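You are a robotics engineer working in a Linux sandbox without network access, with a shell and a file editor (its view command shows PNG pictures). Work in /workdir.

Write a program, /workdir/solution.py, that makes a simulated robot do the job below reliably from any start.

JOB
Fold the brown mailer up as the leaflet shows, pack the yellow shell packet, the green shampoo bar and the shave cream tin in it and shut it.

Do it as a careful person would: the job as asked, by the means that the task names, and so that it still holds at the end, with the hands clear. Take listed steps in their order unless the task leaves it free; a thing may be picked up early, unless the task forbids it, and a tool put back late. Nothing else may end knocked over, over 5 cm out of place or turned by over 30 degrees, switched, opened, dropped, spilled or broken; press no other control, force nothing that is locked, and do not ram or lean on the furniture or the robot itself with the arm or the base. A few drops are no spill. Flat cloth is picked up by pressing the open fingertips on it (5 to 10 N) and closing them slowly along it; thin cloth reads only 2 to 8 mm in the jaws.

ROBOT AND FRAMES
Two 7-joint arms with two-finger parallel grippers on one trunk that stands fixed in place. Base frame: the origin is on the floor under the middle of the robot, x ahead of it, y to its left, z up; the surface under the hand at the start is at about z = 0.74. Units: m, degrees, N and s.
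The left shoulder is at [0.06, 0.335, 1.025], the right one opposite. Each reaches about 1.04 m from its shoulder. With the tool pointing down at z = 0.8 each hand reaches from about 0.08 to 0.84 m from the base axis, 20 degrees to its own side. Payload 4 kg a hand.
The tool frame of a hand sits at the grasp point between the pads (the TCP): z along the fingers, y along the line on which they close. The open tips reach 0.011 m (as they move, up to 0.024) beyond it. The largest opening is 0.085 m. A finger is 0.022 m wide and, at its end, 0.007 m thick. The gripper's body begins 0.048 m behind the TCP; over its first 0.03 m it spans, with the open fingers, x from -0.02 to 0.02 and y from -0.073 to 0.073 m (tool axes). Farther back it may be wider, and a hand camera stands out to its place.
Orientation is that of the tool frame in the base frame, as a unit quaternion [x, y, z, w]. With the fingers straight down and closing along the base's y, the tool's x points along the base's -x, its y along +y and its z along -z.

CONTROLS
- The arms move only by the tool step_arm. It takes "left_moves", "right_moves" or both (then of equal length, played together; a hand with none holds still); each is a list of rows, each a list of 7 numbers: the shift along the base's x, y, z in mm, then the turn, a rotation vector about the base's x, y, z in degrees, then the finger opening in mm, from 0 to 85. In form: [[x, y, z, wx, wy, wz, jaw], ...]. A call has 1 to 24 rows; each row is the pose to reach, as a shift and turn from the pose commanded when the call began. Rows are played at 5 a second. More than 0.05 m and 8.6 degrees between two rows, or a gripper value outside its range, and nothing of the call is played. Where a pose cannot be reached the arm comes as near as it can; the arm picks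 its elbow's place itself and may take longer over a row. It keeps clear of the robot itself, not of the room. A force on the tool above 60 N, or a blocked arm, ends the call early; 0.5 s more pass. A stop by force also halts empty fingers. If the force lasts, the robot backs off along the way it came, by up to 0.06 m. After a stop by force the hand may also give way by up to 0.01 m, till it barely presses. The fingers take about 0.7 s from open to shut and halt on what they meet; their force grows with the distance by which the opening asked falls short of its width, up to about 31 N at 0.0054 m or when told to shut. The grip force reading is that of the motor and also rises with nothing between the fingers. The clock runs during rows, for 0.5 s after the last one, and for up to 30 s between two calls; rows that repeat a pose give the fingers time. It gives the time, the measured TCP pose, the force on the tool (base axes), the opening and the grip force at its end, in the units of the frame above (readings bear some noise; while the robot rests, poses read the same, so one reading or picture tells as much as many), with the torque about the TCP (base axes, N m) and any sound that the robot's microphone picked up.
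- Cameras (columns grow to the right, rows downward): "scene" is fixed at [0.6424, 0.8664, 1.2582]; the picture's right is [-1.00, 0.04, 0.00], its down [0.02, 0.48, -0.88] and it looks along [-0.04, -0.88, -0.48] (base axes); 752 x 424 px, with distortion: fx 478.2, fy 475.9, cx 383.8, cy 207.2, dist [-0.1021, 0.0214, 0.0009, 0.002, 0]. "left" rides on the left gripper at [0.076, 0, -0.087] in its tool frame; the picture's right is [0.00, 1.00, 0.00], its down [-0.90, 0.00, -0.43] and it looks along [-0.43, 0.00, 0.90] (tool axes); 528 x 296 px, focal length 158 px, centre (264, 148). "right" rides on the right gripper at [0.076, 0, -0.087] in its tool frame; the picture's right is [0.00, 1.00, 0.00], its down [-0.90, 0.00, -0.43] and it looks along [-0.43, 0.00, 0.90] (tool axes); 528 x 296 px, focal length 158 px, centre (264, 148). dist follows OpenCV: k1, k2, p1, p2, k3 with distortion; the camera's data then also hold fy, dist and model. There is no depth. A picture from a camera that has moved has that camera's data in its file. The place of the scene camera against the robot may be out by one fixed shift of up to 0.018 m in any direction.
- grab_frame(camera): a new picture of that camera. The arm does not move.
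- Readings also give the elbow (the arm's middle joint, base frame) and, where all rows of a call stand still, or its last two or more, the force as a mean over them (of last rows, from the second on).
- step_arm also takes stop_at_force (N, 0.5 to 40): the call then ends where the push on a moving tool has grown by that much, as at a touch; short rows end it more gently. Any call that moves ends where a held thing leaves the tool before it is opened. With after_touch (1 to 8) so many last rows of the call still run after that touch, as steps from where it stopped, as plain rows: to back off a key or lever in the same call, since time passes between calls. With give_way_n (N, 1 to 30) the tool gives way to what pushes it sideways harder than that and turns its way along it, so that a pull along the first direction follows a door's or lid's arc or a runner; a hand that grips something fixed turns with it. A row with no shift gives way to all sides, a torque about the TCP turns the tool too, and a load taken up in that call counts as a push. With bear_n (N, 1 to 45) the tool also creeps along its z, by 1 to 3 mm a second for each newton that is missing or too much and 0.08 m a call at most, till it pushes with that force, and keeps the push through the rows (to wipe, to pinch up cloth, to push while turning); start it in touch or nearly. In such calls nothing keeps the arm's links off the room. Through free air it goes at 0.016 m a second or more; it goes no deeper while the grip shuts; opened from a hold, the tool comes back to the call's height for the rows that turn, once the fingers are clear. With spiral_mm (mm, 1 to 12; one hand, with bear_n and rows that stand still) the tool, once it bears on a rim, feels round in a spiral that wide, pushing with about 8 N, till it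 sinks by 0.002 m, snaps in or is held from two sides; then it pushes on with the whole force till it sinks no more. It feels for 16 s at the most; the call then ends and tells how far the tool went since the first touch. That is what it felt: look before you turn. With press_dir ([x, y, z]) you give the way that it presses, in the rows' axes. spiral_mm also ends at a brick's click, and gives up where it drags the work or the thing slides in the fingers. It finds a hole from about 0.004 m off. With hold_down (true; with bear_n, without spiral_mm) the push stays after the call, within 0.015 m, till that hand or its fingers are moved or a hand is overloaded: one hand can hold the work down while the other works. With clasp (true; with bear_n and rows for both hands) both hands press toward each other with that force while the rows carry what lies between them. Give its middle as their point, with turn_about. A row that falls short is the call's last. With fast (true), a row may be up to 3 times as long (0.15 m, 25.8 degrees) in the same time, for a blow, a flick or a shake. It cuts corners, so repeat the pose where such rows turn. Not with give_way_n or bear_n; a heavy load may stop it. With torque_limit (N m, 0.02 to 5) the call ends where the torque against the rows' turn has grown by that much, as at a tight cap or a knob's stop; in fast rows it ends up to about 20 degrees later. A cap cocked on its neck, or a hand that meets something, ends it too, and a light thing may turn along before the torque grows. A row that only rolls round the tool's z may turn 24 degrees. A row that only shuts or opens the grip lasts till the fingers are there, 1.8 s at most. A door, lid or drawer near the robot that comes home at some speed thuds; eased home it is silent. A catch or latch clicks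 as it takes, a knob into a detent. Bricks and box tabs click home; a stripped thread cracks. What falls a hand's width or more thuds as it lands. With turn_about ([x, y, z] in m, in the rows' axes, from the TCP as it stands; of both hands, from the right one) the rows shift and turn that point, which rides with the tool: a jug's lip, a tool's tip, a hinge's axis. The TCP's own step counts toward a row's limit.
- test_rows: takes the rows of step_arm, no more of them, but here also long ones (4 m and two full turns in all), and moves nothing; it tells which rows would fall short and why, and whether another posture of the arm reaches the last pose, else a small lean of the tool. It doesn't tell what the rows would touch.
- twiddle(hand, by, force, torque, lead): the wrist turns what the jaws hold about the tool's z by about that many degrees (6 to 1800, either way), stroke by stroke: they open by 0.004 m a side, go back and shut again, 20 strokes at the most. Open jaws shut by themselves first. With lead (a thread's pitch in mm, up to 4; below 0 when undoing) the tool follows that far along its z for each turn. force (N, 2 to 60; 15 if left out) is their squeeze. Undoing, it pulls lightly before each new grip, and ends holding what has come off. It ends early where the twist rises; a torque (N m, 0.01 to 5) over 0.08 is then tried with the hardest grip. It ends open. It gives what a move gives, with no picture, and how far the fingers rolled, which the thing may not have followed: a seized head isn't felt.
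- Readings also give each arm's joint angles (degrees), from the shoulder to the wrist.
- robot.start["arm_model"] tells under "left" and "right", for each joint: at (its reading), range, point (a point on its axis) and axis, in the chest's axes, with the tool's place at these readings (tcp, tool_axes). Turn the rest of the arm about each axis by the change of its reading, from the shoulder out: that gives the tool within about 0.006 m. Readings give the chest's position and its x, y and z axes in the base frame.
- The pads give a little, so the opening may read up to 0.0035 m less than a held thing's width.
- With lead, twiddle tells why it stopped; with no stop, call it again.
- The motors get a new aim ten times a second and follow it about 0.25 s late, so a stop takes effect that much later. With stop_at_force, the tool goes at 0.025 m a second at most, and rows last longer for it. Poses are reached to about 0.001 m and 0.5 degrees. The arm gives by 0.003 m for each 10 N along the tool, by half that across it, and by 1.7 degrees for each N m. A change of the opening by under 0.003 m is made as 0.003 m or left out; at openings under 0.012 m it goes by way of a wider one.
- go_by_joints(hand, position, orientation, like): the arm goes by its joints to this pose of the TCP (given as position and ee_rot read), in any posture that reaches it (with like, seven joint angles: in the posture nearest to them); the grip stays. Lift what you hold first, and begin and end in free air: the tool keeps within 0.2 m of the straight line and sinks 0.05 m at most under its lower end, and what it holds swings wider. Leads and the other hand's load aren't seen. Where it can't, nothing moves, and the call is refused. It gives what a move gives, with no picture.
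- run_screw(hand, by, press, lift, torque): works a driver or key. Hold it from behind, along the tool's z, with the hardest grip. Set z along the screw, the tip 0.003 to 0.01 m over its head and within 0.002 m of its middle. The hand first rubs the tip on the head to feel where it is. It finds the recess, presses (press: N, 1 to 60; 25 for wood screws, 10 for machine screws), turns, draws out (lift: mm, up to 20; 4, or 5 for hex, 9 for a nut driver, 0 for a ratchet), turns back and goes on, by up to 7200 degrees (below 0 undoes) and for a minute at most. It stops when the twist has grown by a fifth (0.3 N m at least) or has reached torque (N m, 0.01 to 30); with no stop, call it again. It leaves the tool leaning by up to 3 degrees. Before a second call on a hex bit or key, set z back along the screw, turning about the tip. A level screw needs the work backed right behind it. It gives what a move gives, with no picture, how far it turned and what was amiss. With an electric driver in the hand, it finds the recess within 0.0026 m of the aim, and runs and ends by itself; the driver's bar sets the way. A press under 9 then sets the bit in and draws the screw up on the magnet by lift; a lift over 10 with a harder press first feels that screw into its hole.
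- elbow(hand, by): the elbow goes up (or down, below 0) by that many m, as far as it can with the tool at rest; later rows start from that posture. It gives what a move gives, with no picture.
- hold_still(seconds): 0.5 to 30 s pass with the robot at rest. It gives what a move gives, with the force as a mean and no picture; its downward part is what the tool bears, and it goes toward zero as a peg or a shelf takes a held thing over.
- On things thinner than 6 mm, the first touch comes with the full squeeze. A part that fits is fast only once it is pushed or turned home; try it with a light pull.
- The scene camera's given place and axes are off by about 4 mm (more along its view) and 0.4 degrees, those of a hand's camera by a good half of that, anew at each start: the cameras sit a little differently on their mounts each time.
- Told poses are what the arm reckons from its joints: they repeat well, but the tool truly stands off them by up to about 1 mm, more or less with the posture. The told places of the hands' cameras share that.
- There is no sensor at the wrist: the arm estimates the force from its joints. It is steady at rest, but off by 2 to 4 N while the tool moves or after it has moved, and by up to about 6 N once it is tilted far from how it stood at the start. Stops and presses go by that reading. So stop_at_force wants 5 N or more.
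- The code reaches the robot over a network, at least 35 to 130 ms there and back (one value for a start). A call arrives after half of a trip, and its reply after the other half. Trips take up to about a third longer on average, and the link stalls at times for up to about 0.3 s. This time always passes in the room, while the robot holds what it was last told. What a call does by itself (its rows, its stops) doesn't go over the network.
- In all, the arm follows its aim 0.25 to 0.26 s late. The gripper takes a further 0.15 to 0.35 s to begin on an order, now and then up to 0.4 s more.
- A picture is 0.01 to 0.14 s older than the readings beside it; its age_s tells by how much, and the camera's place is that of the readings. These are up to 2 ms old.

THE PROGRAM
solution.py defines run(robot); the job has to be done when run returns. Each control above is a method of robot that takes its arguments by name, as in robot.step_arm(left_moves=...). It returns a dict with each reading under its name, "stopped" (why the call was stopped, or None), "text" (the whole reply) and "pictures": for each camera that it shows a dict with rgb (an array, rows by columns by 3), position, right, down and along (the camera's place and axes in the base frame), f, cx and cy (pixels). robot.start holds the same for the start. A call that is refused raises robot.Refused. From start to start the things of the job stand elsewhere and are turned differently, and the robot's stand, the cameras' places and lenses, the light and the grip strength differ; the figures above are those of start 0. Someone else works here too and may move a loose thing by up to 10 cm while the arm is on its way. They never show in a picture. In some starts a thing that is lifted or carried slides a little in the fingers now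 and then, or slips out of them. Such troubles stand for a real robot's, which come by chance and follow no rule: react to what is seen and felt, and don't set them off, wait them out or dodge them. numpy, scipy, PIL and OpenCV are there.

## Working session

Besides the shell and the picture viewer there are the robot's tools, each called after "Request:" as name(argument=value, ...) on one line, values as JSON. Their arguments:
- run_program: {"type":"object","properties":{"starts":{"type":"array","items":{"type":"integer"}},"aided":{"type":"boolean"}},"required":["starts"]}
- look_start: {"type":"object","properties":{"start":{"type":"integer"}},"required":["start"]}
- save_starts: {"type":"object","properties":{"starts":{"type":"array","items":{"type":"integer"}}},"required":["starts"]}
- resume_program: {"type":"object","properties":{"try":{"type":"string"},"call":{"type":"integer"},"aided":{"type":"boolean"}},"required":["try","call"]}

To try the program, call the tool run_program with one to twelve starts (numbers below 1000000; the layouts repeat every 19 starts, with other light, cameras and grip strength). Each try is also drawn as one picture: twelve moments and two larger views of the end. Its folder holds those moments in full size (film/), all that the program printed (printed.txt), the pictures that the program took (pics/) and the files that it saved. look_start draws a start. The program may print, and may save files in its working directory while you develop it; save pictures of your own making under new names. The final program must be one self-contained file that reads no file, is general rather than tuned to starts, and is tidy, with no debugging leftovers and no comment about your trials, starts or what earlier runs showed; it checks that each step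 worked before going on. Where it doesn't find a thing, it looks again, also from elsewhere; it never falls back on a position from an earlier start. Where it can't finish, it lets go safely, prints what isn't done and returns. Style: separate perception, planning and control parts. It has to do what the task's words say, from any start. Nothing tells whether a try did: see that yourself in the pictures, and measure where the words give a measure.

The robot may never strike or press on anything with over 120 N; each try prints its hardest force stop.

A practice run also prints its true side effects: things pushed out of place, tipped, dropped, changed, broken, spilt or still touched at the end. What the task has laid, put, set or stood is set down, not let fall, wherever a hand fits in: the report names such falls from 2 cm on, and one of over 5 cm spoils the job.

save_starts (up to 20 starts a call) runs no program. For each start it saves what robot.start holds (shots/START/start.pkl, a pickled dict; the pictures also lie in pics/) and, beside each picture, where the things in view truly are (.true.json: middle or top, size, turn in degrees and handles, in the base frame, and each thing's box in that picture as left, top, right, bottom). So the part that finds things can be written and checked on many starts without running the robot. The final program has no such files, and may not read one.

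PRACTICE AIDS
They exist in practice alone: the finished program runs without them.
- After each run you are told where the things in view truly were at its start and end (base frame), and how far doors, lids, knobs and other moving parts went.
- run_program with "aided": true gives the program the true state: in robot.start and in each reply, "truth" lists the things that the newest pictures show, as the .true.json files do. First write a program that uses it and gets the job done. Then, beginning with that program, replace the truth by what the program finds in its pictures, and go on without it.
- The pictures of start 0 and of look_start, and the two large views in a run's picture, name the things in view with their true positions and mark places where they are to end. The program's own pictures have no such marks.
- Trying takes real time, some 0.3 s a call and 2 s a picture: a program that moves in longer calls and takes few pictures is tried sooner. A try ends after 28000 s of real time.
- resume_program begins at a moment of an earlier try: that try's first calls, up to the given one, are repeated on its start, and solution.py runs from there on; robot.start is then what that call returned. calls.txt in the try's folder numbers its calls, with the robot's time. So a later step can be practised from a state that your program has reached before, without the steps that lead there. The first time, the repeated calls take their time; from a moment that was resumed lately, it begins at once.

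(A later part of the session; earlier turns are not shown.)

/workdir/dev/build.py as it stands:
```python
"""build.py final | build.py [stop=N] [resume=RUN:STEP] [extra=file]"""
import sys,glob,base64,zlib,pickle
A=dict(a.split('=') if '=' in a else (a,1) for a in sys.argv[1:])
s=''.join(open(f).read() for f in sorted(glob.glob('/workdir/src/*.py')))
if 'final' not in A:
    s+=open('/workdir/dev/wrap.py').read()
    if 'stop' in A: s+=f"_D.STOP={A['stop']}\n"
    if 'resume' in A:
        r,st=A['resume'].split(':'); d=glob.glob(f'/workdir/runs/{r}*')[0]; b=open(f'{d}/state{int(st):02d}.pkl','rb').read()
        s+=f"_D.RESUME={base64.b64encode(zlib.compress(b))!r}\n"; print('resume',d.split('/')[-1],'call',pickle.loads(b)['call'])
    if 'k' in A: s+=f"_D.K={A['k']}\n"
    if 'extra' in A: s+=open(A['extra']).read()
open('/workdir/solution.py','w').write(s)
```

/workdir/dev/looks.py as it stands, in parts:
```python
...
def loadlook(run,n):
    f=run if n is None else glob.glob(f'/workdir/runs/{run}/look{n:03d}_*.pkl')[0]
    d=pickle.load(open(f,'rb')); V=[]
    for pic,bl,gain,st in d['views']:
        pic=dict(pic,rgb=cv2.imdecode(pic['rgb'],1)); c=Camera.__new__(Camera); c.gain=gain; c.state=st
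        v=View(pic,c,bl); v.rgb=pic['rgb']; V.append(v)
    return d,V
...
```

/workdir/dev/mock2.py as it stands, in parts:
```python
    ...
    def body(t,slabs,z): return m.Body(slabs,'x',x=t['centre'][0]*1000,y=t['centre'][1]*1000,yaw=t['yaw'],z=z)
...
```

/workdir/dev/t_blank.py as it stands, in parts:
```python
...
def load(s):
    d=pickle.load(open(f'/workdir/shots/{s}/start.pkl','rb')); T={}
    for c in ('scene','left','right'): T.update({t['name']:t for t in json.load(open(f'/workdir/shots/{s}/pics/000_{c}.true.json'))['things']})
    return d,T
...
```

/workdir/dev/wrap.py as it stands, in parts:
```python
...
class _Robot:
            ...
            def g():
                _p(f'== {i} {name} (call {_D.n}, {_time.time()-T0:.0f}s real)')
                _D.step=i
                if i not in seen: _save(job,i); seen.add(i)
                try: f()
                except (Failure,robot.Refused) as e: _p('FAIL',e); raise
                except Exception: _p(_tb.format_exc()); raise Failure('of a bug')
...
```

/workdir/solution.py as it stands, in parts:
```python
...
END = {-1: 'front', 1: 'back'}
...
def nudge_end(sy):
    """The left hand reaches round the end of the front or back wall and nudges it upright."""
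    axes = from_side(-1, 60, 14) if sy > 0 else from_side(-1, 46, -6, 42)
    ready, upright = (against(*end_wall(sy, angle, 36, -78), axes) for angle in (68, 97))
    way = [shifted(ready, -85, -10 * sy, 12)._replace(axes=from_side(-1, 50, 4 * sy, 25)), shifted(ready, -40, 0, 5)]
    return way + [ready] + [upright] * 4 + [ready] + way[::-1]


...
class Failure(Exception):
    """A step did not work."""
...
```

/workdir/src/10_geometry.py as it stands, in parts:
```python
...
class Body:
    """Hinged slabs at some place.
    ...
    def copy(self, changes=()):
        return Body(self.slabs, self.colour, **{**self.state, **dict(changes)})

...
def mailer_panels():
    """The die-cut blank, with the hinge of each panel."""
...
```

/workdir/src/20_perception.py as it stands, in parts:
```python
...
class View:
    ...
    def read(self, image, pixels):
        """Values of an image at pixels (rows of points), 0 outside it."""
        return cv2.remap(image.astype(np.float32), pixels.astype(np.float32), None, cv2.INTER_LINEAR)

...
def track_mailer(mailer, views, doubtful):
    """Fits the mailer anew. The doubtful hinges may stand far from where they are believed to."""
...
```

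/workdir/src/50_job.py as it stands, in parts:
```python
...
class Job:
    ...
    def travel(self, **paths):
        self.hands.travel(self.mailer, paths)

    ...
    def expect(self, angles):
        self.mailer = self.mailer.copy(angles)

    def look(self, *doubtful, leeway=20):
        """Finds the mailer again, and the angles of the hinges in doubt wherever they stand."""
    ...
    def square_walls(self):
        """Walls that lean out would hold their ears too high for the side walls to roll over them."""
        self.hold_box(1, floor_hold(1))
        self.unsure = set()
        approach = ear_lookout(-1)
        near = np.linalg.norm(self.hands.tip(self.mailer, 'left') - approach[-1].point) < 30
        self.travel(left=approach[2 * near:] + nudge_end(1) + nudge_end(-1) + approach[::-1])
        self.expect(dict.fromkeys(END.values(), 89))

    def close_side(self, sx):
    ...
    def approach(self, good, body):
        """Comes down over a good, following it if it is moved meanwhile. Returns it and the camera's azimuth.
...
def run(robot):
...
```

View /workdir/runs/050_start22/film.png

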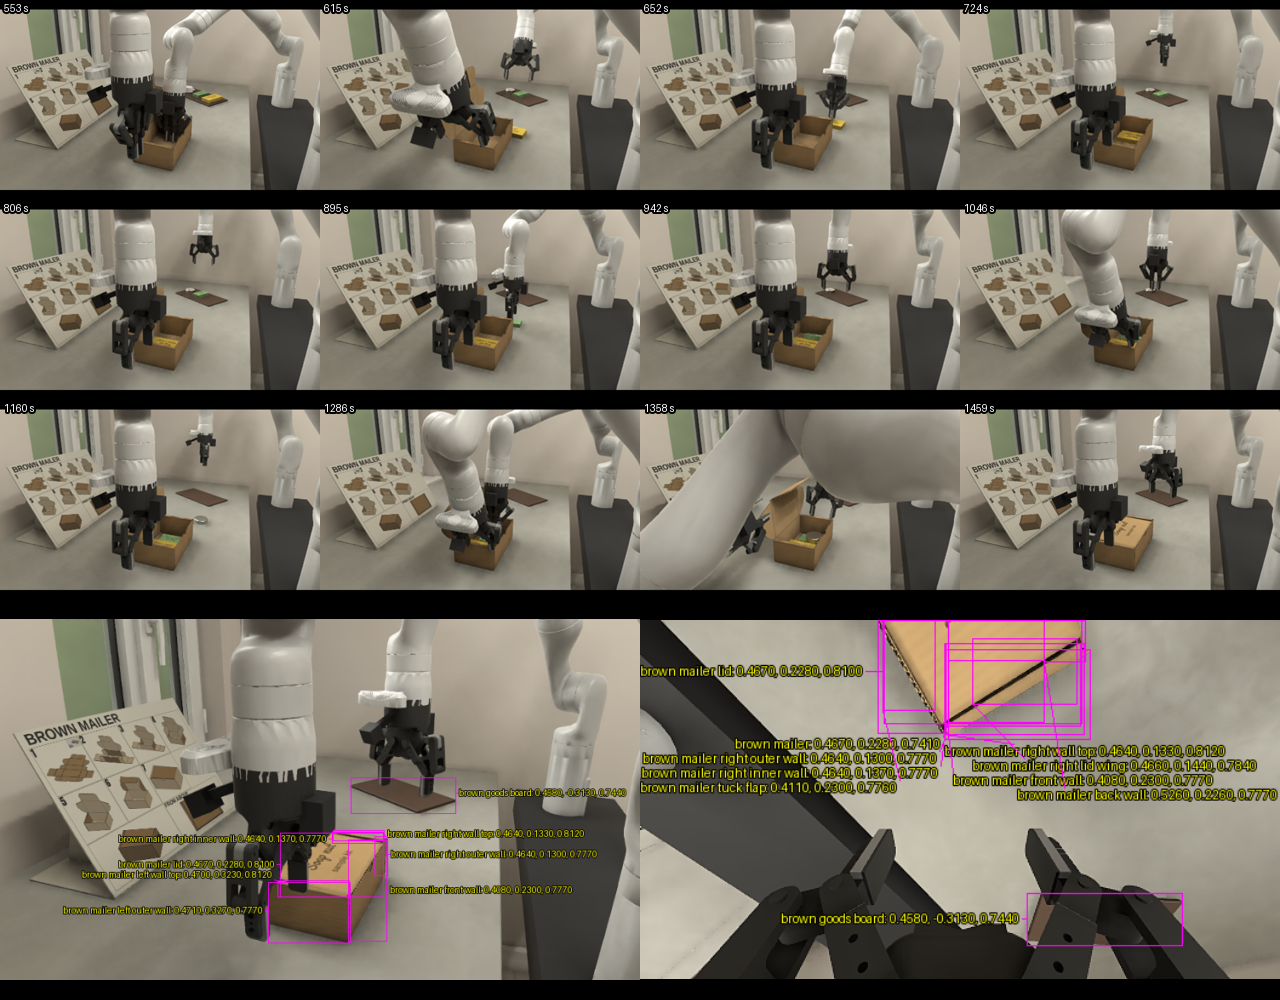

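```bash
cd /workdir; for s in 20 21 27; do echo "--- $s"; n=$(grep -n "has left the fingers\|not in the fingers" runs/047_start$s/log.txt | head -1 | cut -d: -f1); sed -n "$((n-9)),$((n+1))p" runs/047_start$s/log.txt | cut -c1-150; grep -n " white " runs/047_start$s/log.txt | cut -c1-120 | tail -6; done
```

```text
--- 20
 L47 white [597.9 -246.4 763.5] [-0.9 -1.6 0. -80.] 0
#349 599s r:[474 109 52] F[-2 -1 1] w85 [-0.3 -0.5 -0.7] 
 L48 white [597.5 -246.4 763.5] [-0.5 -1.6 0. -80.] 0
#351 600s r:[475 109 39] F[0 -2 1] w68 [-0.3 -0.5 -0.7] 
#352 602s r:[474 109 10] F[0 0 2] w68 [-0.3 -0.5 -0.7] 
#353 604s r:[475 109 11] F[0 0 -1] w54 [-0.3 -0.5 -0.7] 
#354 605s r:[475 109 46] F[0 -1 -1] w54 [-0.3 -0.5 -0.7] 
#355 ! stopped in row 7 (right hand): the held thing left the tool;
#355 607s r:[378 47 46] F[0 0 -1] w51 [-0.3 -0.5 -0.7] 
FAIL what was carried has left the fingers
#356 608s l:[-240 -30 130] F[0 0 1] w85 [-0.3 -0.5 -0.7] 
304: L46 white [598. -246.5 763.5] [-1. -1.5 -0. -80.] 0
306: L47 white [597.9 -246.4 763.5] [-0.9 -1.6 0. -80.] 0
308: L48 white [597.5 -246.4 763.5] [-0.5 -1.6 0. -80.] 0
334: L50 white [574.4 -216.4 763.5] [-1.4 -1.6 -0. -78.] 0
336: L51 white [574.1 -216.2 763.5] [-1.1 -1.8 0. -78.] 0
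338: L52 white [573.6 -215.9 763.5] [-0.6 -2.1 0. -78.] 0
--- 21
 L48 white [451.7 -373.6 763.5] [-0.7 -0.4 0. -64.] 0
#360 628s r:[599 -12 39] F[1 0 0] w68 [-0.7 -1.2 0.1] 
#361 630s r:[600 -12 11] F[0 0 1] w68 [-0.7 -1.2 0.1] 
#362 631s r:[600 -12 12] F[1 0 -1] w53 [-0.7 -1.2 0.1] 
#363 632s r:[600 -12 47] F[0 0 -2] w53 [-0.7 -1.2 0.1] 
#364 636s r:[200 -30 47] F[0 0 0] w53 [-0.7 -1.2 0.1] 
 L49 ag0.72 n132 err [2.9 -0.8 0.1]
#367 ! heard: thud | stopped in row 9 (right hand): the held thing left the tool; the commanded pose is now the measured one
#367 639s r:[96 -21 111] F[2 -1 0] w51 [1.9 -0.8 0.1] 
FAIL what was carried has left the fingers
#368 640s l:[-237 -29 131] F[0 0 0] w85 [1.9 -0.8 0.1] 
370: L55 white None None 0
372: L56 white None None 0
374: L57 white None None 0
398: L59 white None None 0
400: L60 white None None 0
402: L61 white None None 0
--- 27
 L49 white [354.3 -142.3 763.5] [0.7 0.3 0. 75.] 0
#368 640s r:[367 -113 52] F[0 -2 0] w85 [0.2 -0.5 -0.2] 
 L50 white [354. -142.7 763.5] [1. 0.7 0. 75.] 0
#370 641s r:[367 -113 38] F[0 -1 0] w68 [0.2 -0.5 -0.2] 
#371 643s r:[367 -113 12] F[-1 1 0] w68 [0.2 -0.5 -0.2] 
#372 644s r:[367 -113 12] F[0 0 -1] w54 [0.2 -0.5 -0.2] 
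#373 646s r:[367 -113 47] F[0 0 -1] w54 [0.2 -0.5 -0.2] 
#374 ! stopped in row 8 (right hand): the held thing left the tool;
#374 648s r:[271 -13 46] F[2 0 0] w52 [0.2 -0.5 -0.2] 
FAIL what was carried has left the fingers
#375 649s l:[-239 -30 130] F[0 1 1] w85 [0.2 -0.5 -0.2] 
320: L48 white [354.9 -141.8 763.5] [0.1 -0.2 0. 75.] 0
322: L49 white [354.3 -142.3 763.5] [0.7 0.3 0. 75.] 0
324: L50 white [354. -142.7 763.5] [1. 0.7 0. 75.] 0
350: L52 white [421.3 -95.4 763.5] [-0.3 0.4 -0. 88.] 0
352: L53 white [421. -95.4 763.5] [0. 0.4 0. 88.] 0
354: L54 white [420.9 -95.6 763.5] [0.1 0.6 0. 88.] 0
```

```bash
cd /workdir; python3 dev/build.py; cat dev/mockall.sh; timeout 560 bash dev/mockall.sh 2>&1 | cut -c1-200 | tail -40
```

```text
cd /workdir; export OMP_NUM_THREADS=1 OPENBLAS_NUM_THREADS=1
(python3 dev/mock2.py 0 2 4 6 8 10 12 14 16 18 $1 > tmp/m1.txt 2>&1 & python3 dev/mock2.py 1 3 5 7 9 11 13 15 17 $1 > tmp/m2.txt 2>&1; wait); cat tmp/m1.txt tmp/m2.txt | sed "s/{'elbow_y': /ey/; s/} elbows / e/; s/calls=[0-9]* //" | cut -c1-420
START 0 [458. 225.] t=631 ey-381 e13 
START 2 [458. 225.] t=626 ey-384 e13 
START 4 [458. 225.] t=628 ey-363 e14 
START 6 [458. 225.] t=631 ey-368 e13 
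START 8 [458. 225.] t=616 ey-353 e12 
START 10 [444. 275.] t=641 ey-356 e8 
START 12 [458. 225.] t=619 ey-352 e12 
START 14 [458. 225.] t=633 ey-364 e14 
START 16 [458. 225.] t=633 ey-386 e14 
START 18 [458. 225.] t=634 ey-362 e14 
START 1 [458. 225.] t=619 ey-353 e12 
START 3 [444. 225.] t=629 ey-387 e14 
START 5 [461. 225.] t=627 ey-357 e12 
START 7 [458. 225.] t=634 ey-361 e13 
START 9 [458. 225.] t=620 ey-361 e13 
START 11 [458. 225.] t=623 ey-362 e13 
START 13 [458. 225.] t=621 ey-362 e13 
START 15 [458. 225.] t=617 ey-358 e12 
START 17 [454. 240.] t=652 ey-347 e11 
```

```bash
cd /workdir; cat > tmp/t11.py <<'E'
import sys; sys.argv=['x']
exec(open('/workdir/dev/looks.py').read().split("if __name__")[0])
from multiprocessing import Pool
def one(run):
    fs=sorted(glob.glob(run+'/look*track.pkl')); L=[f for f in fs if 'left back ear' in pickle.load(open(f,'rb'))['expected']]
    d,V=loadlook(L[-1],None); b=Body(mailer_panels(),'card',**d['result']).copy({'front':89,'back':89})
    f=track_mailer(b,V,('front','back')); g=track_mailer(b,V,())
    a=pickle.load(open(run+'/state08.pkl','rb'))['ang']
    return f"{run[14:]} true {d['ang']['front']:.0f} {d['ang']['back']:.0f} scan {f.body.state['front']:.0f} {f.body.state['back']:.0f} ag{f.agreement:.2f} noscan {g.body.state['front']:.0f} {g.body.state['back']:.0f} | after nudge {a['front']:.0f} {a['back']:.0f}"
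with Pool(2) as P: print('\n'.join(P.map(one,sorted(glob.glob('/workdir/runs/04[67]_start*')))))
E
OMP_NUM_THREADS=1 python3 tmp/t11.py; nproc
```

```text
046_start0 true 88 84 scan 89 84 ag0.86 noscan 89 84 | after nudge 88 91
046_start12 true 87 85 scan 88 86 ag0.85 noscan 88 86 | after nudge 87 90
046_start13 true 87 84 scan 88 85 ag0.89 noscan 88 85 | after nudge 91 89
046_start16 true 87 85 scan 88 85 ag0.87 noscan 88 85 | after nudge 88 91
046_start17 true 85 84 scan 87 84 ag0.92 noscan 87 85 | after nudge 85 92
046_start18 true 88 83 scan 89 84 ag0.91 noscan 88 84 | after nudge 90 90
046_start5 true 86 85 scan 88 87 ag0.78 noscan 88 87 | after nudge 86 92
046_start9 true 88 83 scan 88 83 ag0.93 noscan 88 83 | after nudge 91 90
047_start20 true 86 84 scan 88 84 ag0.80 noscan 88 84 | after nudge 88 90
047_start21 true 87 85 scan 89 86 ag0.81 noscan 89 86 | after nudge 90 89
047_start22 true 86 85 scan 87 87 ag0.82 noscan 87 87 | after nudge 86 92
047_start23 true 86 84 scan 88 86 ag0.87 noscan 88 86 | after nudge 89 90
047_start25 true 87 86 scan 88 87 ag0.82 noscan 88 87 | after nudge 89 90
047_start26 true 87 84 scan 88 84 ag0.89 noscan 88 84 | after nudge 90 89
047_start27 true 88 82 scan 89 82 ag0.90 noscan 89 82 | after nudge 90 89
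047_start29 true 85 84 scan 87 84 ag0.88 noscan 87 84 | after nudge 86 91
047_start30 true 87 84 scan 88 86 ag0.78 noscan 88 86 | after nudge 90 90
047_start33 true 88 83 scan 89 83 ag0.88 noscan 89 83 | after nudge 92 87
047_start34 true 88 84 scan 88 85 ag0.87 noscan 88 85 | after nudge 87 91
2
```

```bash
cd /workdir; python3 - <<'E'
p='src/50_job.py'; s=open(p).read()
s=s.replace('''nudge_end(1) + nudge_end(-1) + approach[::-1])
        self.expect(dict.fromkeys(END.values(), 89))
''','''nudge_end(1) + nudge_end(-1) + approach[-1:])
        self.expect(dict.fromkeys(END.values(), 89))
        self.look(*END.values())
        self.travel(left=approach[::-1])
        if min(map(self.angle, END.values())) < 82:
            raise Failure('the front or back wall still leans out')
''')
open(p,'w').write(s)
E
python3 dev/build.py; OMP_NUM_THREADS=1 python3 dev/mock2.py 0 10 17 | cut -c1-200
python3 dev/build.py final; awk 'length>120{print FILENAME": "FNR}' solution.py; python3 - <<'E'
import ast,re
s=open('/workdir/solution.py').read(); t=ast.parse(s)
names=[n.name for n in ast.walk(t) if isinstance(n,(ast.FunctionDef,ast.ClassDef))]
names+=[x.id for n in t.body if isinstance(n,ast.Assign) for tt in n.targets for x in ast.walk(tt) if isinstance(x,ast.Name)]
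names+=[a.asname or a.name for n in t.body if isinstance(n,(ast.Import,ast.ImportFrom)) for a in n.names]
names+=list({x.attr for x in ast.walk(t) if isinstance(x,ast.Attribute) and isinstance(x.ctx,ast.Store)})
print('unused:',[n for n in set(names) if len(re.findall(r'\b'+n+r'\b',s))<2 and not n.startswith('__')])
for f in ast.walk(t):
    if isinstance(f,ast.FunctionDef):
        st={x.id for x in ast.walk(f) if isinstance(x,ast.Name) and isinstance(x.ctx,ast.Store)}|{a.arg for a in f.args.args}
        ld={x.id for x in ast.walk(f) if isinstance(x,ast.Name) and isinstance(x.ctx,ast.Load)}
        u=st-ld-{'_','self'}
        if u: print(f.name,u)
print(len(s.split('\n')),'lines', 'truth' in s, re.findall(r'open\(|pickle|_D\.',s))
E
cp solution.py tmp/final_v1.py
```

```text
START 0 [458. 225.] t=632 calls=304 {'elbow_y': -381} elbows 13 
START 10 [444. 275.] t=641 calls=316 {'elbow_y': -356} elbows 8 
START 17 [454. 240.] t=653 calls=319 {'elbow_y': -347} elbows 11 
unused: ['run']
2033 lines False []
```

Request:
run_program(starts=[100,101,102,103,104,105,106,107,108,109,110,111], aided=false)

```text
start 100: the program ran to its end; ended at 858 s after 476 calls; force stops 0; side effects: none; picture: runs/051_start100/film.png
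truly, at the start (base frame, m): brown mailer middle [0.594, 0.189, 0.741], turned -35.0 degrees; yellow shell packet middle [0.634, -0.136, 0.756], turned -7.0 degrees; brown mailer inside top [0.596, 0.192, 0.743], turned -35.0 degrees; green shampoo bar middle [0.624, -0.215, 0.756], turned -7.0 degrees; shave cream tin middle [0.614, -0.294, 0.756], turned -7.0 degrees; brown goods board middle [0.624, -0.215, 0.744], turned -7.0 degrees; brown mailer left front ear middle [0.441, 0.183, 0.741], turned to -0.0 degrees (shut 90.0, open 0.0); brown mailer left outer wall middle [0.485, 0.266, 0.741], turned to -0.0 degrees (shut 90.0, open 0.0); brown mailer front wall middle [0.54, 0.112, 0.741], turned to 0.0 degrees (shut 90.0, open 0.0); brown mailer left wall top middle [0.453, 0.289, 0.741], turned to 0.0 degrees (shut 90.0, open 0.0); brown mailer left inner wall middle [0.422, 0.311, 0.741], turned to 0.0 degrees (shut 90.0, open 0.0); brown mailer left back ear middle [0.549, 0.335, 0.741], turned to 0.0 degrees (shut 90.0, open 0.0); brown mailer right front ear middle [0.639, 0.043, 0.741], turned to -0.0 degrees (shut 90.0, open 0.0); brown mailer back wall middle [0.649, 0.266, 0.741], turned to -0.0 degrees (shut 90.0, open 0.0); brown mailer right outer wall middle [0.703, 0.112, 0.741], turned to -0.0 degrees (shut 90.0, open 0.0)
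truly, at the end (base frame, m): brown mailer middle [0.472, 0.223, 0.741], turned -91.0 degrees; brown mailer right wall top middle [0.471, 0.128, 0.813], turned to 88.0 degrees (shut 90.0, open 0.0); brown mailer right outer wall middle [0.471, 0.125, 0.777], turned to 89.6 degrees (shut 90.0, open 0.0); brown mailer right lid wing middle [0.472, 0.14, 0.784], turned to 98.3 degrees (shut 90.0, open 0.0); brown mailer right inner wall middle [0.471, 0.132, 0.778], turned to 91.4 degrees (shut 90.0, open 0.0); brown mailer left wall top middle [0.473, 0.318, 0.812], turned to 93.5 degrees (shut 90.0, open 0.0); brown mailer left outer wall middle [0.473, 0.322, 0.777], turned to 89.6 degrees (shut 90.0, open 0.0); brown mailer left lid wing middle [0.474, 0.306, 0.784], turned to 98.9 degrees (shut 90.0, open 0.0); brown mailer lid middle [0.472, 0.223, 0.81], turned to 91.2 degrees (shut 90.0, open 0.0); brown mailer front wall middle [0.412, 0.224, 0.777], turned to 89.3 degrees (shut 90.0, open 0.0); brown mailer tuck flap middle [0.415, 0.224, 0.776], turned to 88.4 degrees (shut 90.0, open 0.0); brown mailer back wall middle [0.53, 0.223, 0.777], turned to 91.1 degrees (shut 90.0, open 0.0); brown goods board middle [0.624, -0.215, 0.744], turned -7.0 degrees; teal t-shirt middle [0.761, 0.743, 0.772], its own corners (two of the hem, then the upper outer ends) [[0.765, 0.664, 0.741], [0.757, 0.736, 0.741], [0.859, 0.792, 0.741], [0.684, 0.688, 0.741]], the middle of its top edge [0.784, 0.827, 0.745], 20% lying open
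truly, parts that move: brown mailer left front ear turns from 90 (shut) to 0 (open) degrees: -0 at the start, -78.8 to 143 on the way, 89.5 at the end; brown mailer left outer wall turns from 90 (shut) to 0 (open) degrees: -0 at the start, -0 to 90.3 on the way, 89.6 at the end; brown mailer front wall turns from 90 (shut) to 0 (open) degrees: 0 at the start, -0.1 to 163.2 on the way, 89.3 at the end; brown mailer left wall top turns from 90 (shut) to 0 (open) degrees: 0 at the start, -0.3 to 99.6 on the way, 93.5 at the end; brown mailer left inner wall turns from 90 (shut) to 0 (open) degrees: 0 at the start, 0 to 107 on the way, 85.9 at the end; brown mailer left back ear turns from 90 (shut) to 0 (open) degrees: 0 at the start, -77.8 to 147.9 on the way, 89.5 at the end; brown mailer right front ear turns from 90 (shut) to 0 (open) degrees: -0 at the start, -78.8 to 146.3 on the way, 89.5 at the end; brown mailer back wall turns from 90 (shut) to 0 (open) degrees: -0 at the start, -0 to 162.3 on the way, 91.1 at the end
The mailer is folded, packed and shut.

start 101: the program ran to its end; ended at 836 s after 455 calls; force stops 0; side effects: none; picture: runs/051_start101/film.png
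truly, at the start (base frame, m): brown mailer middle [0.436, 0.178, 0.741], turned -111.0 degrees; yellow shell packet middle [0.576, -0.319, 0.756], turned 154.0 degrees; brown mailer inside top [0.439, 0.176, 0.743], turned -111.0 degrees; green shampoo bar middle [0.611, -0.247, 0.756], turned 154.0 degrees; shave cream tin middle [0.646, -0.175, 0.756], turned 154.0 degrees; brown goods board middle [0.611, -0.247, 0.744], turned 154.0 degrees; brown mailer back wall middle [0.524, 0.143, 0.741], turned to -0.0 degrees (shut 90.0, open 0.0); brown mailer front wall middle [0.348, 0.212, 0.741], turned to 0.0 degrees (shut 90.0, open 0.0); brown mailer right outer wall middle [0.387, 0.053, 0.741], turned to -0.0 degrees (shut 90.0, open 0.0); brown mailer right lid wing middle [0.569, 0.004, 0.741], turned to 0.0 degrees (shut 90.0, open 0.0); brown mailer right inner wall middle [0.359, -0.019, 0.741], turned to 0.0 degrees (shut 90.0, open 0.0); brown mailer right back ear middle [0.478, 0.031, 0.741], turned to 0.0 degrees (shut 90.0, open 0.0); brown mailer right front ear middle [0.305, 0.099, 0.741], turned to -0.0 degrees (shut 90.0, open 0.0); brown mailer right wall top middle [0.373, 0.017, 0.741], turned to 0.0 degrees (shut 90.0, open 0.0); brown mailer left outer wall middle [0.485, 0.302, 0.741], turned to -0.0 degrees (shut 90.0, open 0.0); brown mailer left back ear middle [0.567, 0.257, 0.741], turned to 0.0 degrees (shut 90.0, open 0.0)
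truly, at the end (base frame, m): brown mailer middle [0.468, 0.224, 0.741], turned -92.0 degrees; brown mailer right wall top middle [0.465, 0.129, 0.812], turned to 93.5 degrees (shut 90.0, open 0.0); brown mailer right outer wall middle [0.465, 0.126, 0.777], turned to 89.6 degrees (shut 90.0, open 0.0); brown mailer right lid wing middle [0.467, 0.142, 0.784], turned to 99.2 degrees (shut 90.0, open 0.0); brown mailer right inner wall middle [0.466, 0.133, 0.777], turned to 85.9 degrees (shut 90.0, open 0.0); brown mailer left wall top middle [0.471, 0.319, 0.812], turned to 93.7 degrees (shut 90.0, open 0.0); brown mailer left outer wall middle [0.471, 0.323, 0.777], turned to 89.6 degrees (shut 90.0, open 0.0); brown mailer left lid wing middle [0.472, 0.307, 0.784], turned to 98.8 degrees (shut 90.0, open 0.0); brown mailer lid middle [0.469, 0.224, 0.81], turned to 91.3 degrees (shut 90.0, open 0.0); brown mailer front wall middle [0.409, 0.226, 0.777], turned to 89.4 degrees (shut 90.0, open 0.0); brown mailer tuck flap middle [0.412, 0.226, 0.776], turned to 88.3 degrees (shut 90.0, open 0.0); brown mailer back wall middle [0.527, 0.223, 0.777], turned to 91.0 degrees (shut 90.0, open 0.0); teal t-shirt middle [0.71, 0.693, 0.772], its own corners (two of the hem, then the upper outer ends) [[0.715, 0.614, 0.741], [0.707, 0.686, 0.741], [0.809, 0.743, 0.741], [0.634, 0.638, 0.741]], the middle of its top edge [0.733, 0.777, 0.745], 20% lying open; brown goods board middle [0.611, -0.247, 0.744], turned 154.0 degrees
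truly, parts that move: brown mailer back wall turns from 90 (shut) to 0 (open) degrees: -0 at the start, -0 to 162.4 on the way, 91 at the end; brown mailer front wall turns from 90 (shut) to 0 (open) degrees: 0 at the start, 0 to 163 on the way, 89.4 at the end; brown mailer right outer wall turns from 90 (shut) to 0 (open) degrees: -0 at the start, -0 to 90.4 on the way, 89.6 at the end; brown mailer right lid wing turns from 90 (shut) to 0 (open) degrees: 0 at the start, 0 to 169.2 on the way, 99.2 at the end; brown mailer right inner wall turns from 90 (shut) to 0 (open) degrees: 0 at the start, 0 to 110 on the way, 85.9 at the end; brown mailer right back ear turns from 90 (shut) to 0 (open) degrees: 0 at the start, -78 to 146.7 on the way, 89.5 at the end; brown mailer right front ear turns from 90 (shut) to 0 (open) degrees: -0 at the start, -78.8 to 142.8 on the way, 89.5 at the end; brown mailer right wall top turns from 90 (shut) to 0 (open) degrees: 0 at the start, -0.3 to 99.3 on the way, 93.5 at the end
The mailer is folded, packed and shut.

start 102: the program ran to its end; ended at 805 s after 468 calls; force stops 0; side effects: none; picture: runs/051_start102/film.png
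truly, at the start (base frame, m): brown mailer middle [0.562, 0.131, 0.741], turned -18.0 degrees; yellow shell packet middle [0.574, -0.14, 0.756], turned 86.0 degrees; brown mailer inside top [0.563, 0.135, 0.743], turned -18.0 degrees; green shampoo bar middle [0.654, -0.146, 0.756], turned 86.0 degrees; shave cream tin middle [0.734, -0.152, 0.756], turned 86.0 degrees; brown mailer left back ear middle [0.474, 0.257, 0.741], turned to 0.0 degrees (shut 90.0, open 0.0); brown goods board middle [0.654, -0.146, 0.744], turned 86.0 degrees; brown mailer left outer wall middle [0.434, 0.172, 0.741], turned to -0.0 degrees (shut 90.0, open 0.0); brown mailer left lid wing middle [0.51, 0.344, 0.741], turned to 0.0 degrees (shut 90.0, open 0.0); brown mailer left wall top middle [0.397, 0.184, 0.741], turned to -0.0 degrees (shut 90.0, open 0.0); brown mailer back wall middle [0.59, 0.222, 0.741], turned to -0.0 degrees (shut 90.0, open 0.0); brown mailer left inner wall middle [0.36, 0.195, 0.741], turned to -0.0 degrees (shut 90.0, open 0.0); brown mailer lid middle [0.618, 0.31, 0.741], turned to -0.0 degrees (shut 90.0, open 0.0); brown mailer left front ear middle [0.418, 0.079, 0.741], turned to -0.0 degrees (shut 90.0, open 0.0); brown mailer front wall middle [0.533, 0.041, 0.741], turned to 0.0 degrees (shut 90.0, open 0.0); brown mailer tuck flap middle [0.645, 0.395, 0.741], turned to -0.0 degrees (shut 90.0, open 0.0)
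truly, at the end (base frame, m): brown mailer middle [0.466, 0.226, 0.741], turned -89.0 degrees; brown mailer right wall top middle [0.467, 0.13, 0.813], turned to 86.1 degrees (shut 90.0, open 0.0); brown mailer right outer wall middle [0.467, 0.127, 0.777], turned to 89.6 degrees (shut 90.0, open 0.0); brown mailer right lid wing middle [0.468, 0.142, 0.784], turned to 97.3 degrees (shut 90.0, open 0.0); brown mailer right inner wall middle [0.467, 0.134, 0.778], turned to 93.3 degrees (shut 90.0, open 0.0); brown mailer left wall top middle [0.464, 0.321, 0.813], turned to 88.8 degrees (shut 90.0, open 0.0); brown mailer left outer wall middle [0.464, 0.324, 0.777], turned to 89.6 degrees (shut 90.0, open 0.0); brown mailer left lid wing middle [0.465, 0.31, 0.784], turned to 96.4 degrees (shut 90.0, open 0.0); brown mailer lid middle [0.466, 0.226, 0.81], turned to 91.2 degrees (shut 90.0, open 0.0); brown mailer front wall middle [0.406, 0.225, 0.777], turned to 89.3 degrees (shut 90.0, open 0.0); brown mailer tuck flap middle [0.409, 0.225, 0.776], turned to 88.4 degrees (shut 90.0, open 0.0); brown mailer back wall middle [0.524, 0.226, 0.777], turned to 91.0 degrees (shut 90.0, open 0.0); brown goods board middle [0.654, -0.146, 0.744], turned 86.0 degrees; teal t-shirt middle [0.76, 0.693, 0.772], its own corners (two of the hem, then the upper outer ends) [[0.765, 0.614, 0.741], [0.757, 0.686, 0.741], [0.859, 0.743, 0.741], [0.684, 0.639, 0.741]], the middle of its top edge [0.783, 0.777, 0.745], 20% lying open
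truly, parts that move: brown mailer left back ear turns from 90 (shut) to 0 (open) degrees: 0 at the start, -77.1 to 146.7 on the way, 89.5 at the end; brown mailer left outer wall turns from 90 (shut) to 0 (open) degrees: -0 at the start, -0 to 90.3 on the way, 89.6 at the end; brown mailer left lid wing turns from 90 (shut) to 0 (open) degrees: 0 at the start, -11.3 to 164.6 on the way, 96.4 at the end; brown mailer left wall top turns from 90 (shut) to 0 (open) degrees: -0 at the start, -0.5 to 99.3 on the way, 88.8 at the end; brown mailer back wall turns from 90 (shut) to 0 (open) degrees: -0 at the start, -0 to 162.1 on the way, 91 at the end; brown mailer left inner wall turns from 90 (shut) to 0 (open) degrees: -0 at the start, -0 to 109.6 on the way, 90.6 at the end; brown mailer lid turns from 90 (shut) to 0 (open) degrees: -0 at the start, -15.6 to 91.3 on the way, 91.2 at the end; brown mailer left front ear turns from 90 (shut) to 0 (open) degrees: -0 at the start, -78.8 to 141.2 on the way, 89.5 at the end
The mailer is folded, packed and shut.

start 103: the program ran to its end; ended at 834 s after 462 calls; force stops 0; side effects: none; picture: runs/051_start103/film.png
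truly, at the start (base frame, m): brown mailer middle [0.45, 0.199, 0.741], turned -59.0 degrees; yellow shell packet middle [0.509, -0.184, 0.756], turned -105.0 degrees; brown mailer inside top [0.454, 0.201, 0.743], turned -59.0 degrees; green shampoo bar middle [0.432, -0.163, 0.756], turned -105.0 degrees; shave cream tin middle [0.355, -0.142, 0.756], turned -105.0 degrees; brown goods board middle [0.432, -0.163, 0.744], turned -105.0 degrees; brown mailer back wall middle [0.531, 0.248, 0.741], turned to -0.0 degrees (shut 90.0, open 0.0); brown mailer lid middle [0.61, 0.296, 0.741], turned to -0.0 degrees (shut 90.0, open 0.0); brown mailer left back ear middle [0.467, 0.351, 0.741], turned to 0.0 degrees (shut 90.0, open 0.0); brown mailer left lid wing middle [0.552, 0.393, 0.741], turned to 0.0 degrees (shut 90.0, open 0.0); brown mailer left outer wall middle [0.381, 0.314, 0.741], turned to -0.0 degrees (shut 90.0, open 0.0); brown mailer right back ear middle [0.593, 0.144, 0.741], turned to 0.0 degrees (shut 90.0, open 0.0); brown mailer tuck flap middle [0.687, 0.343, 0.741], turned to -0.0 degrees (shut 90.0, open 0.0); brown mailer right lid wing middle [0.669, 0.199, 0.741], turned to 0.0 degrees (shut 90.0, open 0.0); brown mailer right inner wall middle [0.56, 0.019, 0.741], turned to 0.0 degrees (shut 90.0, open 0.0); brown mailer left wall top middle [0.36, 0.347, 0.741], turned to 0.0 degrees (shut 90.0, open 0.0)
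truly, at the end (base frame, m): brown mailer middle [0.462, 0.226, 0.741], turned -90.0 degrees; brown mailer right wall top middle [0.462, 0.131, 0.812], turned to 91.2 degrees (shut 90.0, open 0.0); brown mailer right outer wall middle [0.462, 0.127, 0.777], turned to 89.6 degrees (shut 90.0, open 0.0); brown mailer right lid wing middle [0.463, 0.142, 0.784], turned to 97.0 degrees (shut 90.0, open 0.0); brown mailer right inner wall middle [0.462, 0.134, 0.777], turned to 88.2 degrees (shut 90.0, open 0.0); brown mailer left wall top middle [0.462, 0.321, 0.812], turned to 92.7 degrees (shut 90.0, open 0.0); brown mailer left outer wall middle [0.462, 0.324, 0.777], turned to 89.6 degrees (shut 90.0, open 0.0); brown mailer left lid wing middle [0.463, 0.31, 0.784], turned to 96.9 degrees (shut 90.0, open 0.0); brown mailer lid middle [0.462, 0.226, 0.81], turned to 91.2 degrees (shut 90.0, open 0.0); brown mailer front wall middle [0.402, 0.226, 0.777], turned to 89.3 degrees (shut 90.0, open 0.0); brown mailer tuck flap middle [0.405, 0.226, 0.776], turned to 88.4 degrees (shut 90.0, open 0.0); brown mailer back wall middle [0.52, 0.226, 0.777], turned to 91.1 degrees (shut 90.0, open 0.0); brown goods board middle [0.432, -0.163, 0.744], turned -105.0 degrees; teal t-shirt middle [0.66, 0.793, 0.772], its own corners (two of the hem, then the upper outer ends) [[0.665, 0.714, 0.741], [0.657, 0.786, 0.741], [0.759, 0.843, 0.741], [0.584, 0.738, 0.741]], the middle of its top edge [0.683, 0.877, 0.745], 20% lying open
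truly, parts that move: brown mailer back wall turns from 90 (shut) to 0 (open) degrees: -0 at the start, -0 to 162.5 on the way, 91.1 at the end; brown mailer lid turns from 90 (shut) to 0 (open) degrees: -0 at the start, -16.2 to 91.3 on the way, 91.2 at the end; brown mailer left back ear turns from 90 (shut) to 0 (open) degrees: 0 at the start, -78.4 to 147.2 on the way, 89.5 at the end; brown mailer left lid wing turns from 90 (shut) to 0 (open) degrees: 0 at the start, -11.4 to 166.3 on the way, 96.9 at the end; brown mailer left outer wall turns from 90 (shut) to 0 (open) degrees: -0 at the start, -0 to 90.3 on the way, 89.6 at the end; brown mailer right back ear turns from 90 (shut) to 0 (open) degrees: 0 at the start, -78.4 to 148 on the way, 89.5 at the end; brown mailer tuck flap turns from 90 (shut) to 0 (open) degrees: -0 at the start, -0 to 119.1 on the way, 88.4 at the end; brown mailer right lid wing turns from 90 (shut) to 0 (open) degrees: 0 at the start, 0 to 165.9 on the way, 97 at the end
The mailer is folded, packed and shut.

start 104: the program ran to its end; ended at 797 s after 457 calls; force stops 0; side effects: none; picture: runs/051_start104/film.png
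truly, at the start (base frame, m): brown mailer middle [0.408, 0.309, 0.741], turned -58.0 degrees; yellow shell packet middle [0.352, -0.115, 0.756], turned 77.0 degrees; brown mailer inside top [0.411, 0.311, 0.743], turned -58.0 degrees; green shampoo bar middle [0.43, -0.133, 0.756], turned 77.0 degrees; shave cream tin middle [0.508, -0.152, 0.756], turned 77.0 degrees; brown mailer back wall middle [0.488, 0.359, 0.741], turned to -0.0 degrees (shut 90.0, open 0.0); brown mailer lid middle [0.567, 0.408, 0.741], turned to -0.0 degrees (shut 90.0, open 0.0); brown goods board middle [0.43, -0.133, 0.744], turned 77.0 degrees; brown mailer left back ear middle [0.423, 0.461, 0.741], turned to 0.0 degrees (shut 90.0, open 0.0); brown mailer left lid wing middle [0.507, 0.505, 0.741], turned to 0.0 degrees (shut 90.0, open 0.0); brown mailer right back ear middle [0.551, 0.255, 0.741], turned to 0.0 degrees (shut 90.0, open 0.0); brown mailer left outer wall middle [0.337, 0.423, 0.741], turned to -0.0 degrees (shut 90.0, open 0.0); brown mailer right lid wing middle [0.627, 0.312, 0.741], turned to 0.0 degrees (shut 90.0, open 0.0); brown mailer tuck flap middle [0.643, 0.455, 0.741], turned to -0.0 degrees (shut 90.0, open 0.0); brown mailer left wall top middle [0.317, 0.456, 0.741], turned to 0.0 degrees (shut 90.0, open 0.0); brown mailer right outer wall middle [0.479, 0.195, 0.741], turned to -0.0 degrees (shut 90.0, open 0.0)
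truly, at the end (base frame, m): brown mailer middle [0.472, 0.227, 0.741], turned -92.0 degrees; brown mailer right wall top middle [0.47, 0.132, 0.812], turned to 93.7 degrees (shut 90.0, open 0.0); brown mailer right outer wall middle [0.47, 0.128, 0.777], turned to 89.6 degrees (shut 90.0, open 0.0); brown mailer right lid wing middle [0.471, 0.143, 0.784], turned to 96.2 degrees (shut 90.0, open 0.0); brown mailer right inner wall middle [0.47, 0.135, 0.777], turned to 85.7 degrees (shut 90.0, open 0.0); brown mailer left wall top middle [0.475, 0.322, 0.813], turned to 89.2 degrees (shut 90.0, open 0.0); brown mailer left outer wall middle [0.475, 0.325, 0.777], turned to 89.6 degrees (shut 90.0, open 0.0); brown mailer left lid wing middle [0.476, 0.311, 0.784], turned to 96.6 degrees (shut 90.0, open 0.0); brown mailer lid middle [0.473, 0.227, 0.81], turned to 91.2 degrees (shut 90.0, open 0.0); brown mailer front wall middle [0.413, 0.228, 0.777], turned to 89.3 degrees (shut 90.0, open 0.0); brown mailer tuck flap middle [0.416, 0.228, 0.776], turned to 88.4 degrees (shut 90.0, open 0.0); brown mailer back wall middle [0.531, 0.225, 0.777], turned to 91.1 degrees (shut 90.0, open 0.0); brown goods board middle [0.43, -0.133, 0.744], turned 77.0 degrees; teal t-shirt middle [0.611, 0.793, 0.772], its own corners (two of the hem, then the upper outer ends) [[0.615, 0.714, 0.741], [0.607, 0.786, 0.741], [0.709, 0.842, 0.741], [0.534, 0.738, 0.741]], the middle of its top edge [0.634, 0.877, 0.745], 20% lying open
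truly, parts that move: brown mailer back wall turns from 90 (shut) to 0 (open) degrees: -0 at the start, -0 to 162.2 on the way, 91.1 at the end; brown mailer lid turns from 90 (shut) to 0 (open) degrees: -0 at the start, -13.9 to 91.3 on the way, 91.2 at the end; brown mailer left back ear turns from 90 (shut) to 0 (open) degrees: 0 at the start, -77.5 to 147.2 on the way, 89.5 at the end; brown mailer left lid wing turns from 90 (shut) to 0 (open) degrees: 0 at the start, -12.3 to 165.8 on the way, 96.6 at the end; brown mailer right back ear turns from 90 (shut) to 0 (open) degrees: 0 at the start, -77.5 to 147.1 on the way, 89.5 at the end; brown mailer left outer wall turns from 90 (shut) to 0 (open) degrees: -0 at the start, -0 to 90.3 on the way, 89.6 at the end; brown mailer right lid wing turns from 90 (shut) to 0 (open) degrees: 0 at the start, -1.5 to 165.3 on the way, 96.2 at the end; brown mailer tuck flap turns from 90 (shut) to 0 (open) degrees: -0 at the start, -0 to 119 on the way, 88.4 at the end
The mailer is folded, packed and shut.

start 105: the program ran to its end; ended at 855 s after 461 calls; force stops 0; side effects: none; picture: runs/051_start105/film.png
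truly, at the start (base frame, m): brown mailer middle [0.444, 0.262, 0.741], turned -93.0 degrees; yellow shell packet middle [0.555, -0.192, 0.756], turned -152.0 degrees; brown mailer inside top [0.448, 0.262, 0.743], turned -93.0 degrees; green shampoo bar middle [0.517, -0.122, 0.756], turned -152.0 degrees; shave cream tin middle [0.479, -0.051, 0.756], turned -152.0 degrees; brown mailer back wall middle [0.538, 0.258, 0.741], turned to -0.0 degrees (shut 90.0, open 0.0); brown goods board middle [0.517, -0.122, 0.744], turned -152.0 degrees; brown mailer left back ear middle [0.543, 0.379, 0.741], turned to 0.0 degrees (shut 90.0, open 0.0); brown mailer lid middle [0.631, 0.253, 0.741], turned to -0.0 degrees (shut 90.0, open 0.0); brown mailer left lid wing middle [0.637, 0.366, 0.741], turned to 0.0 degrees (shut 90.0, open 0.0); brown mailer left outer wall middle [0.451, 0.396, 0.741], turned to -0.0 degrees (shut 90.0, open 0.0); brown mailer left wall top middle [0.453, 0.435, 0.741], turned to 0.0 degrees (shut 90.0, open 0.0); brown mailer right back ear middle [0.53, 0.136, 0.741], turned to 0.0 degrees (shut 90.0, open 0.0); brown mailer right inner wall middle [0.433, 0.052, 0.741], turned to 0.0 degrees (shut 90.0, open 0.0); brown mailer tuck flap middle [0.72, 0.248, 0.741], turned to -0.0 degrees (shut 90.0, open 0.0); brown mailer right lid wing middle [0.625, 0.14, 0.741], turned to 0.0 degrees (shut 90.0, open 0.0)
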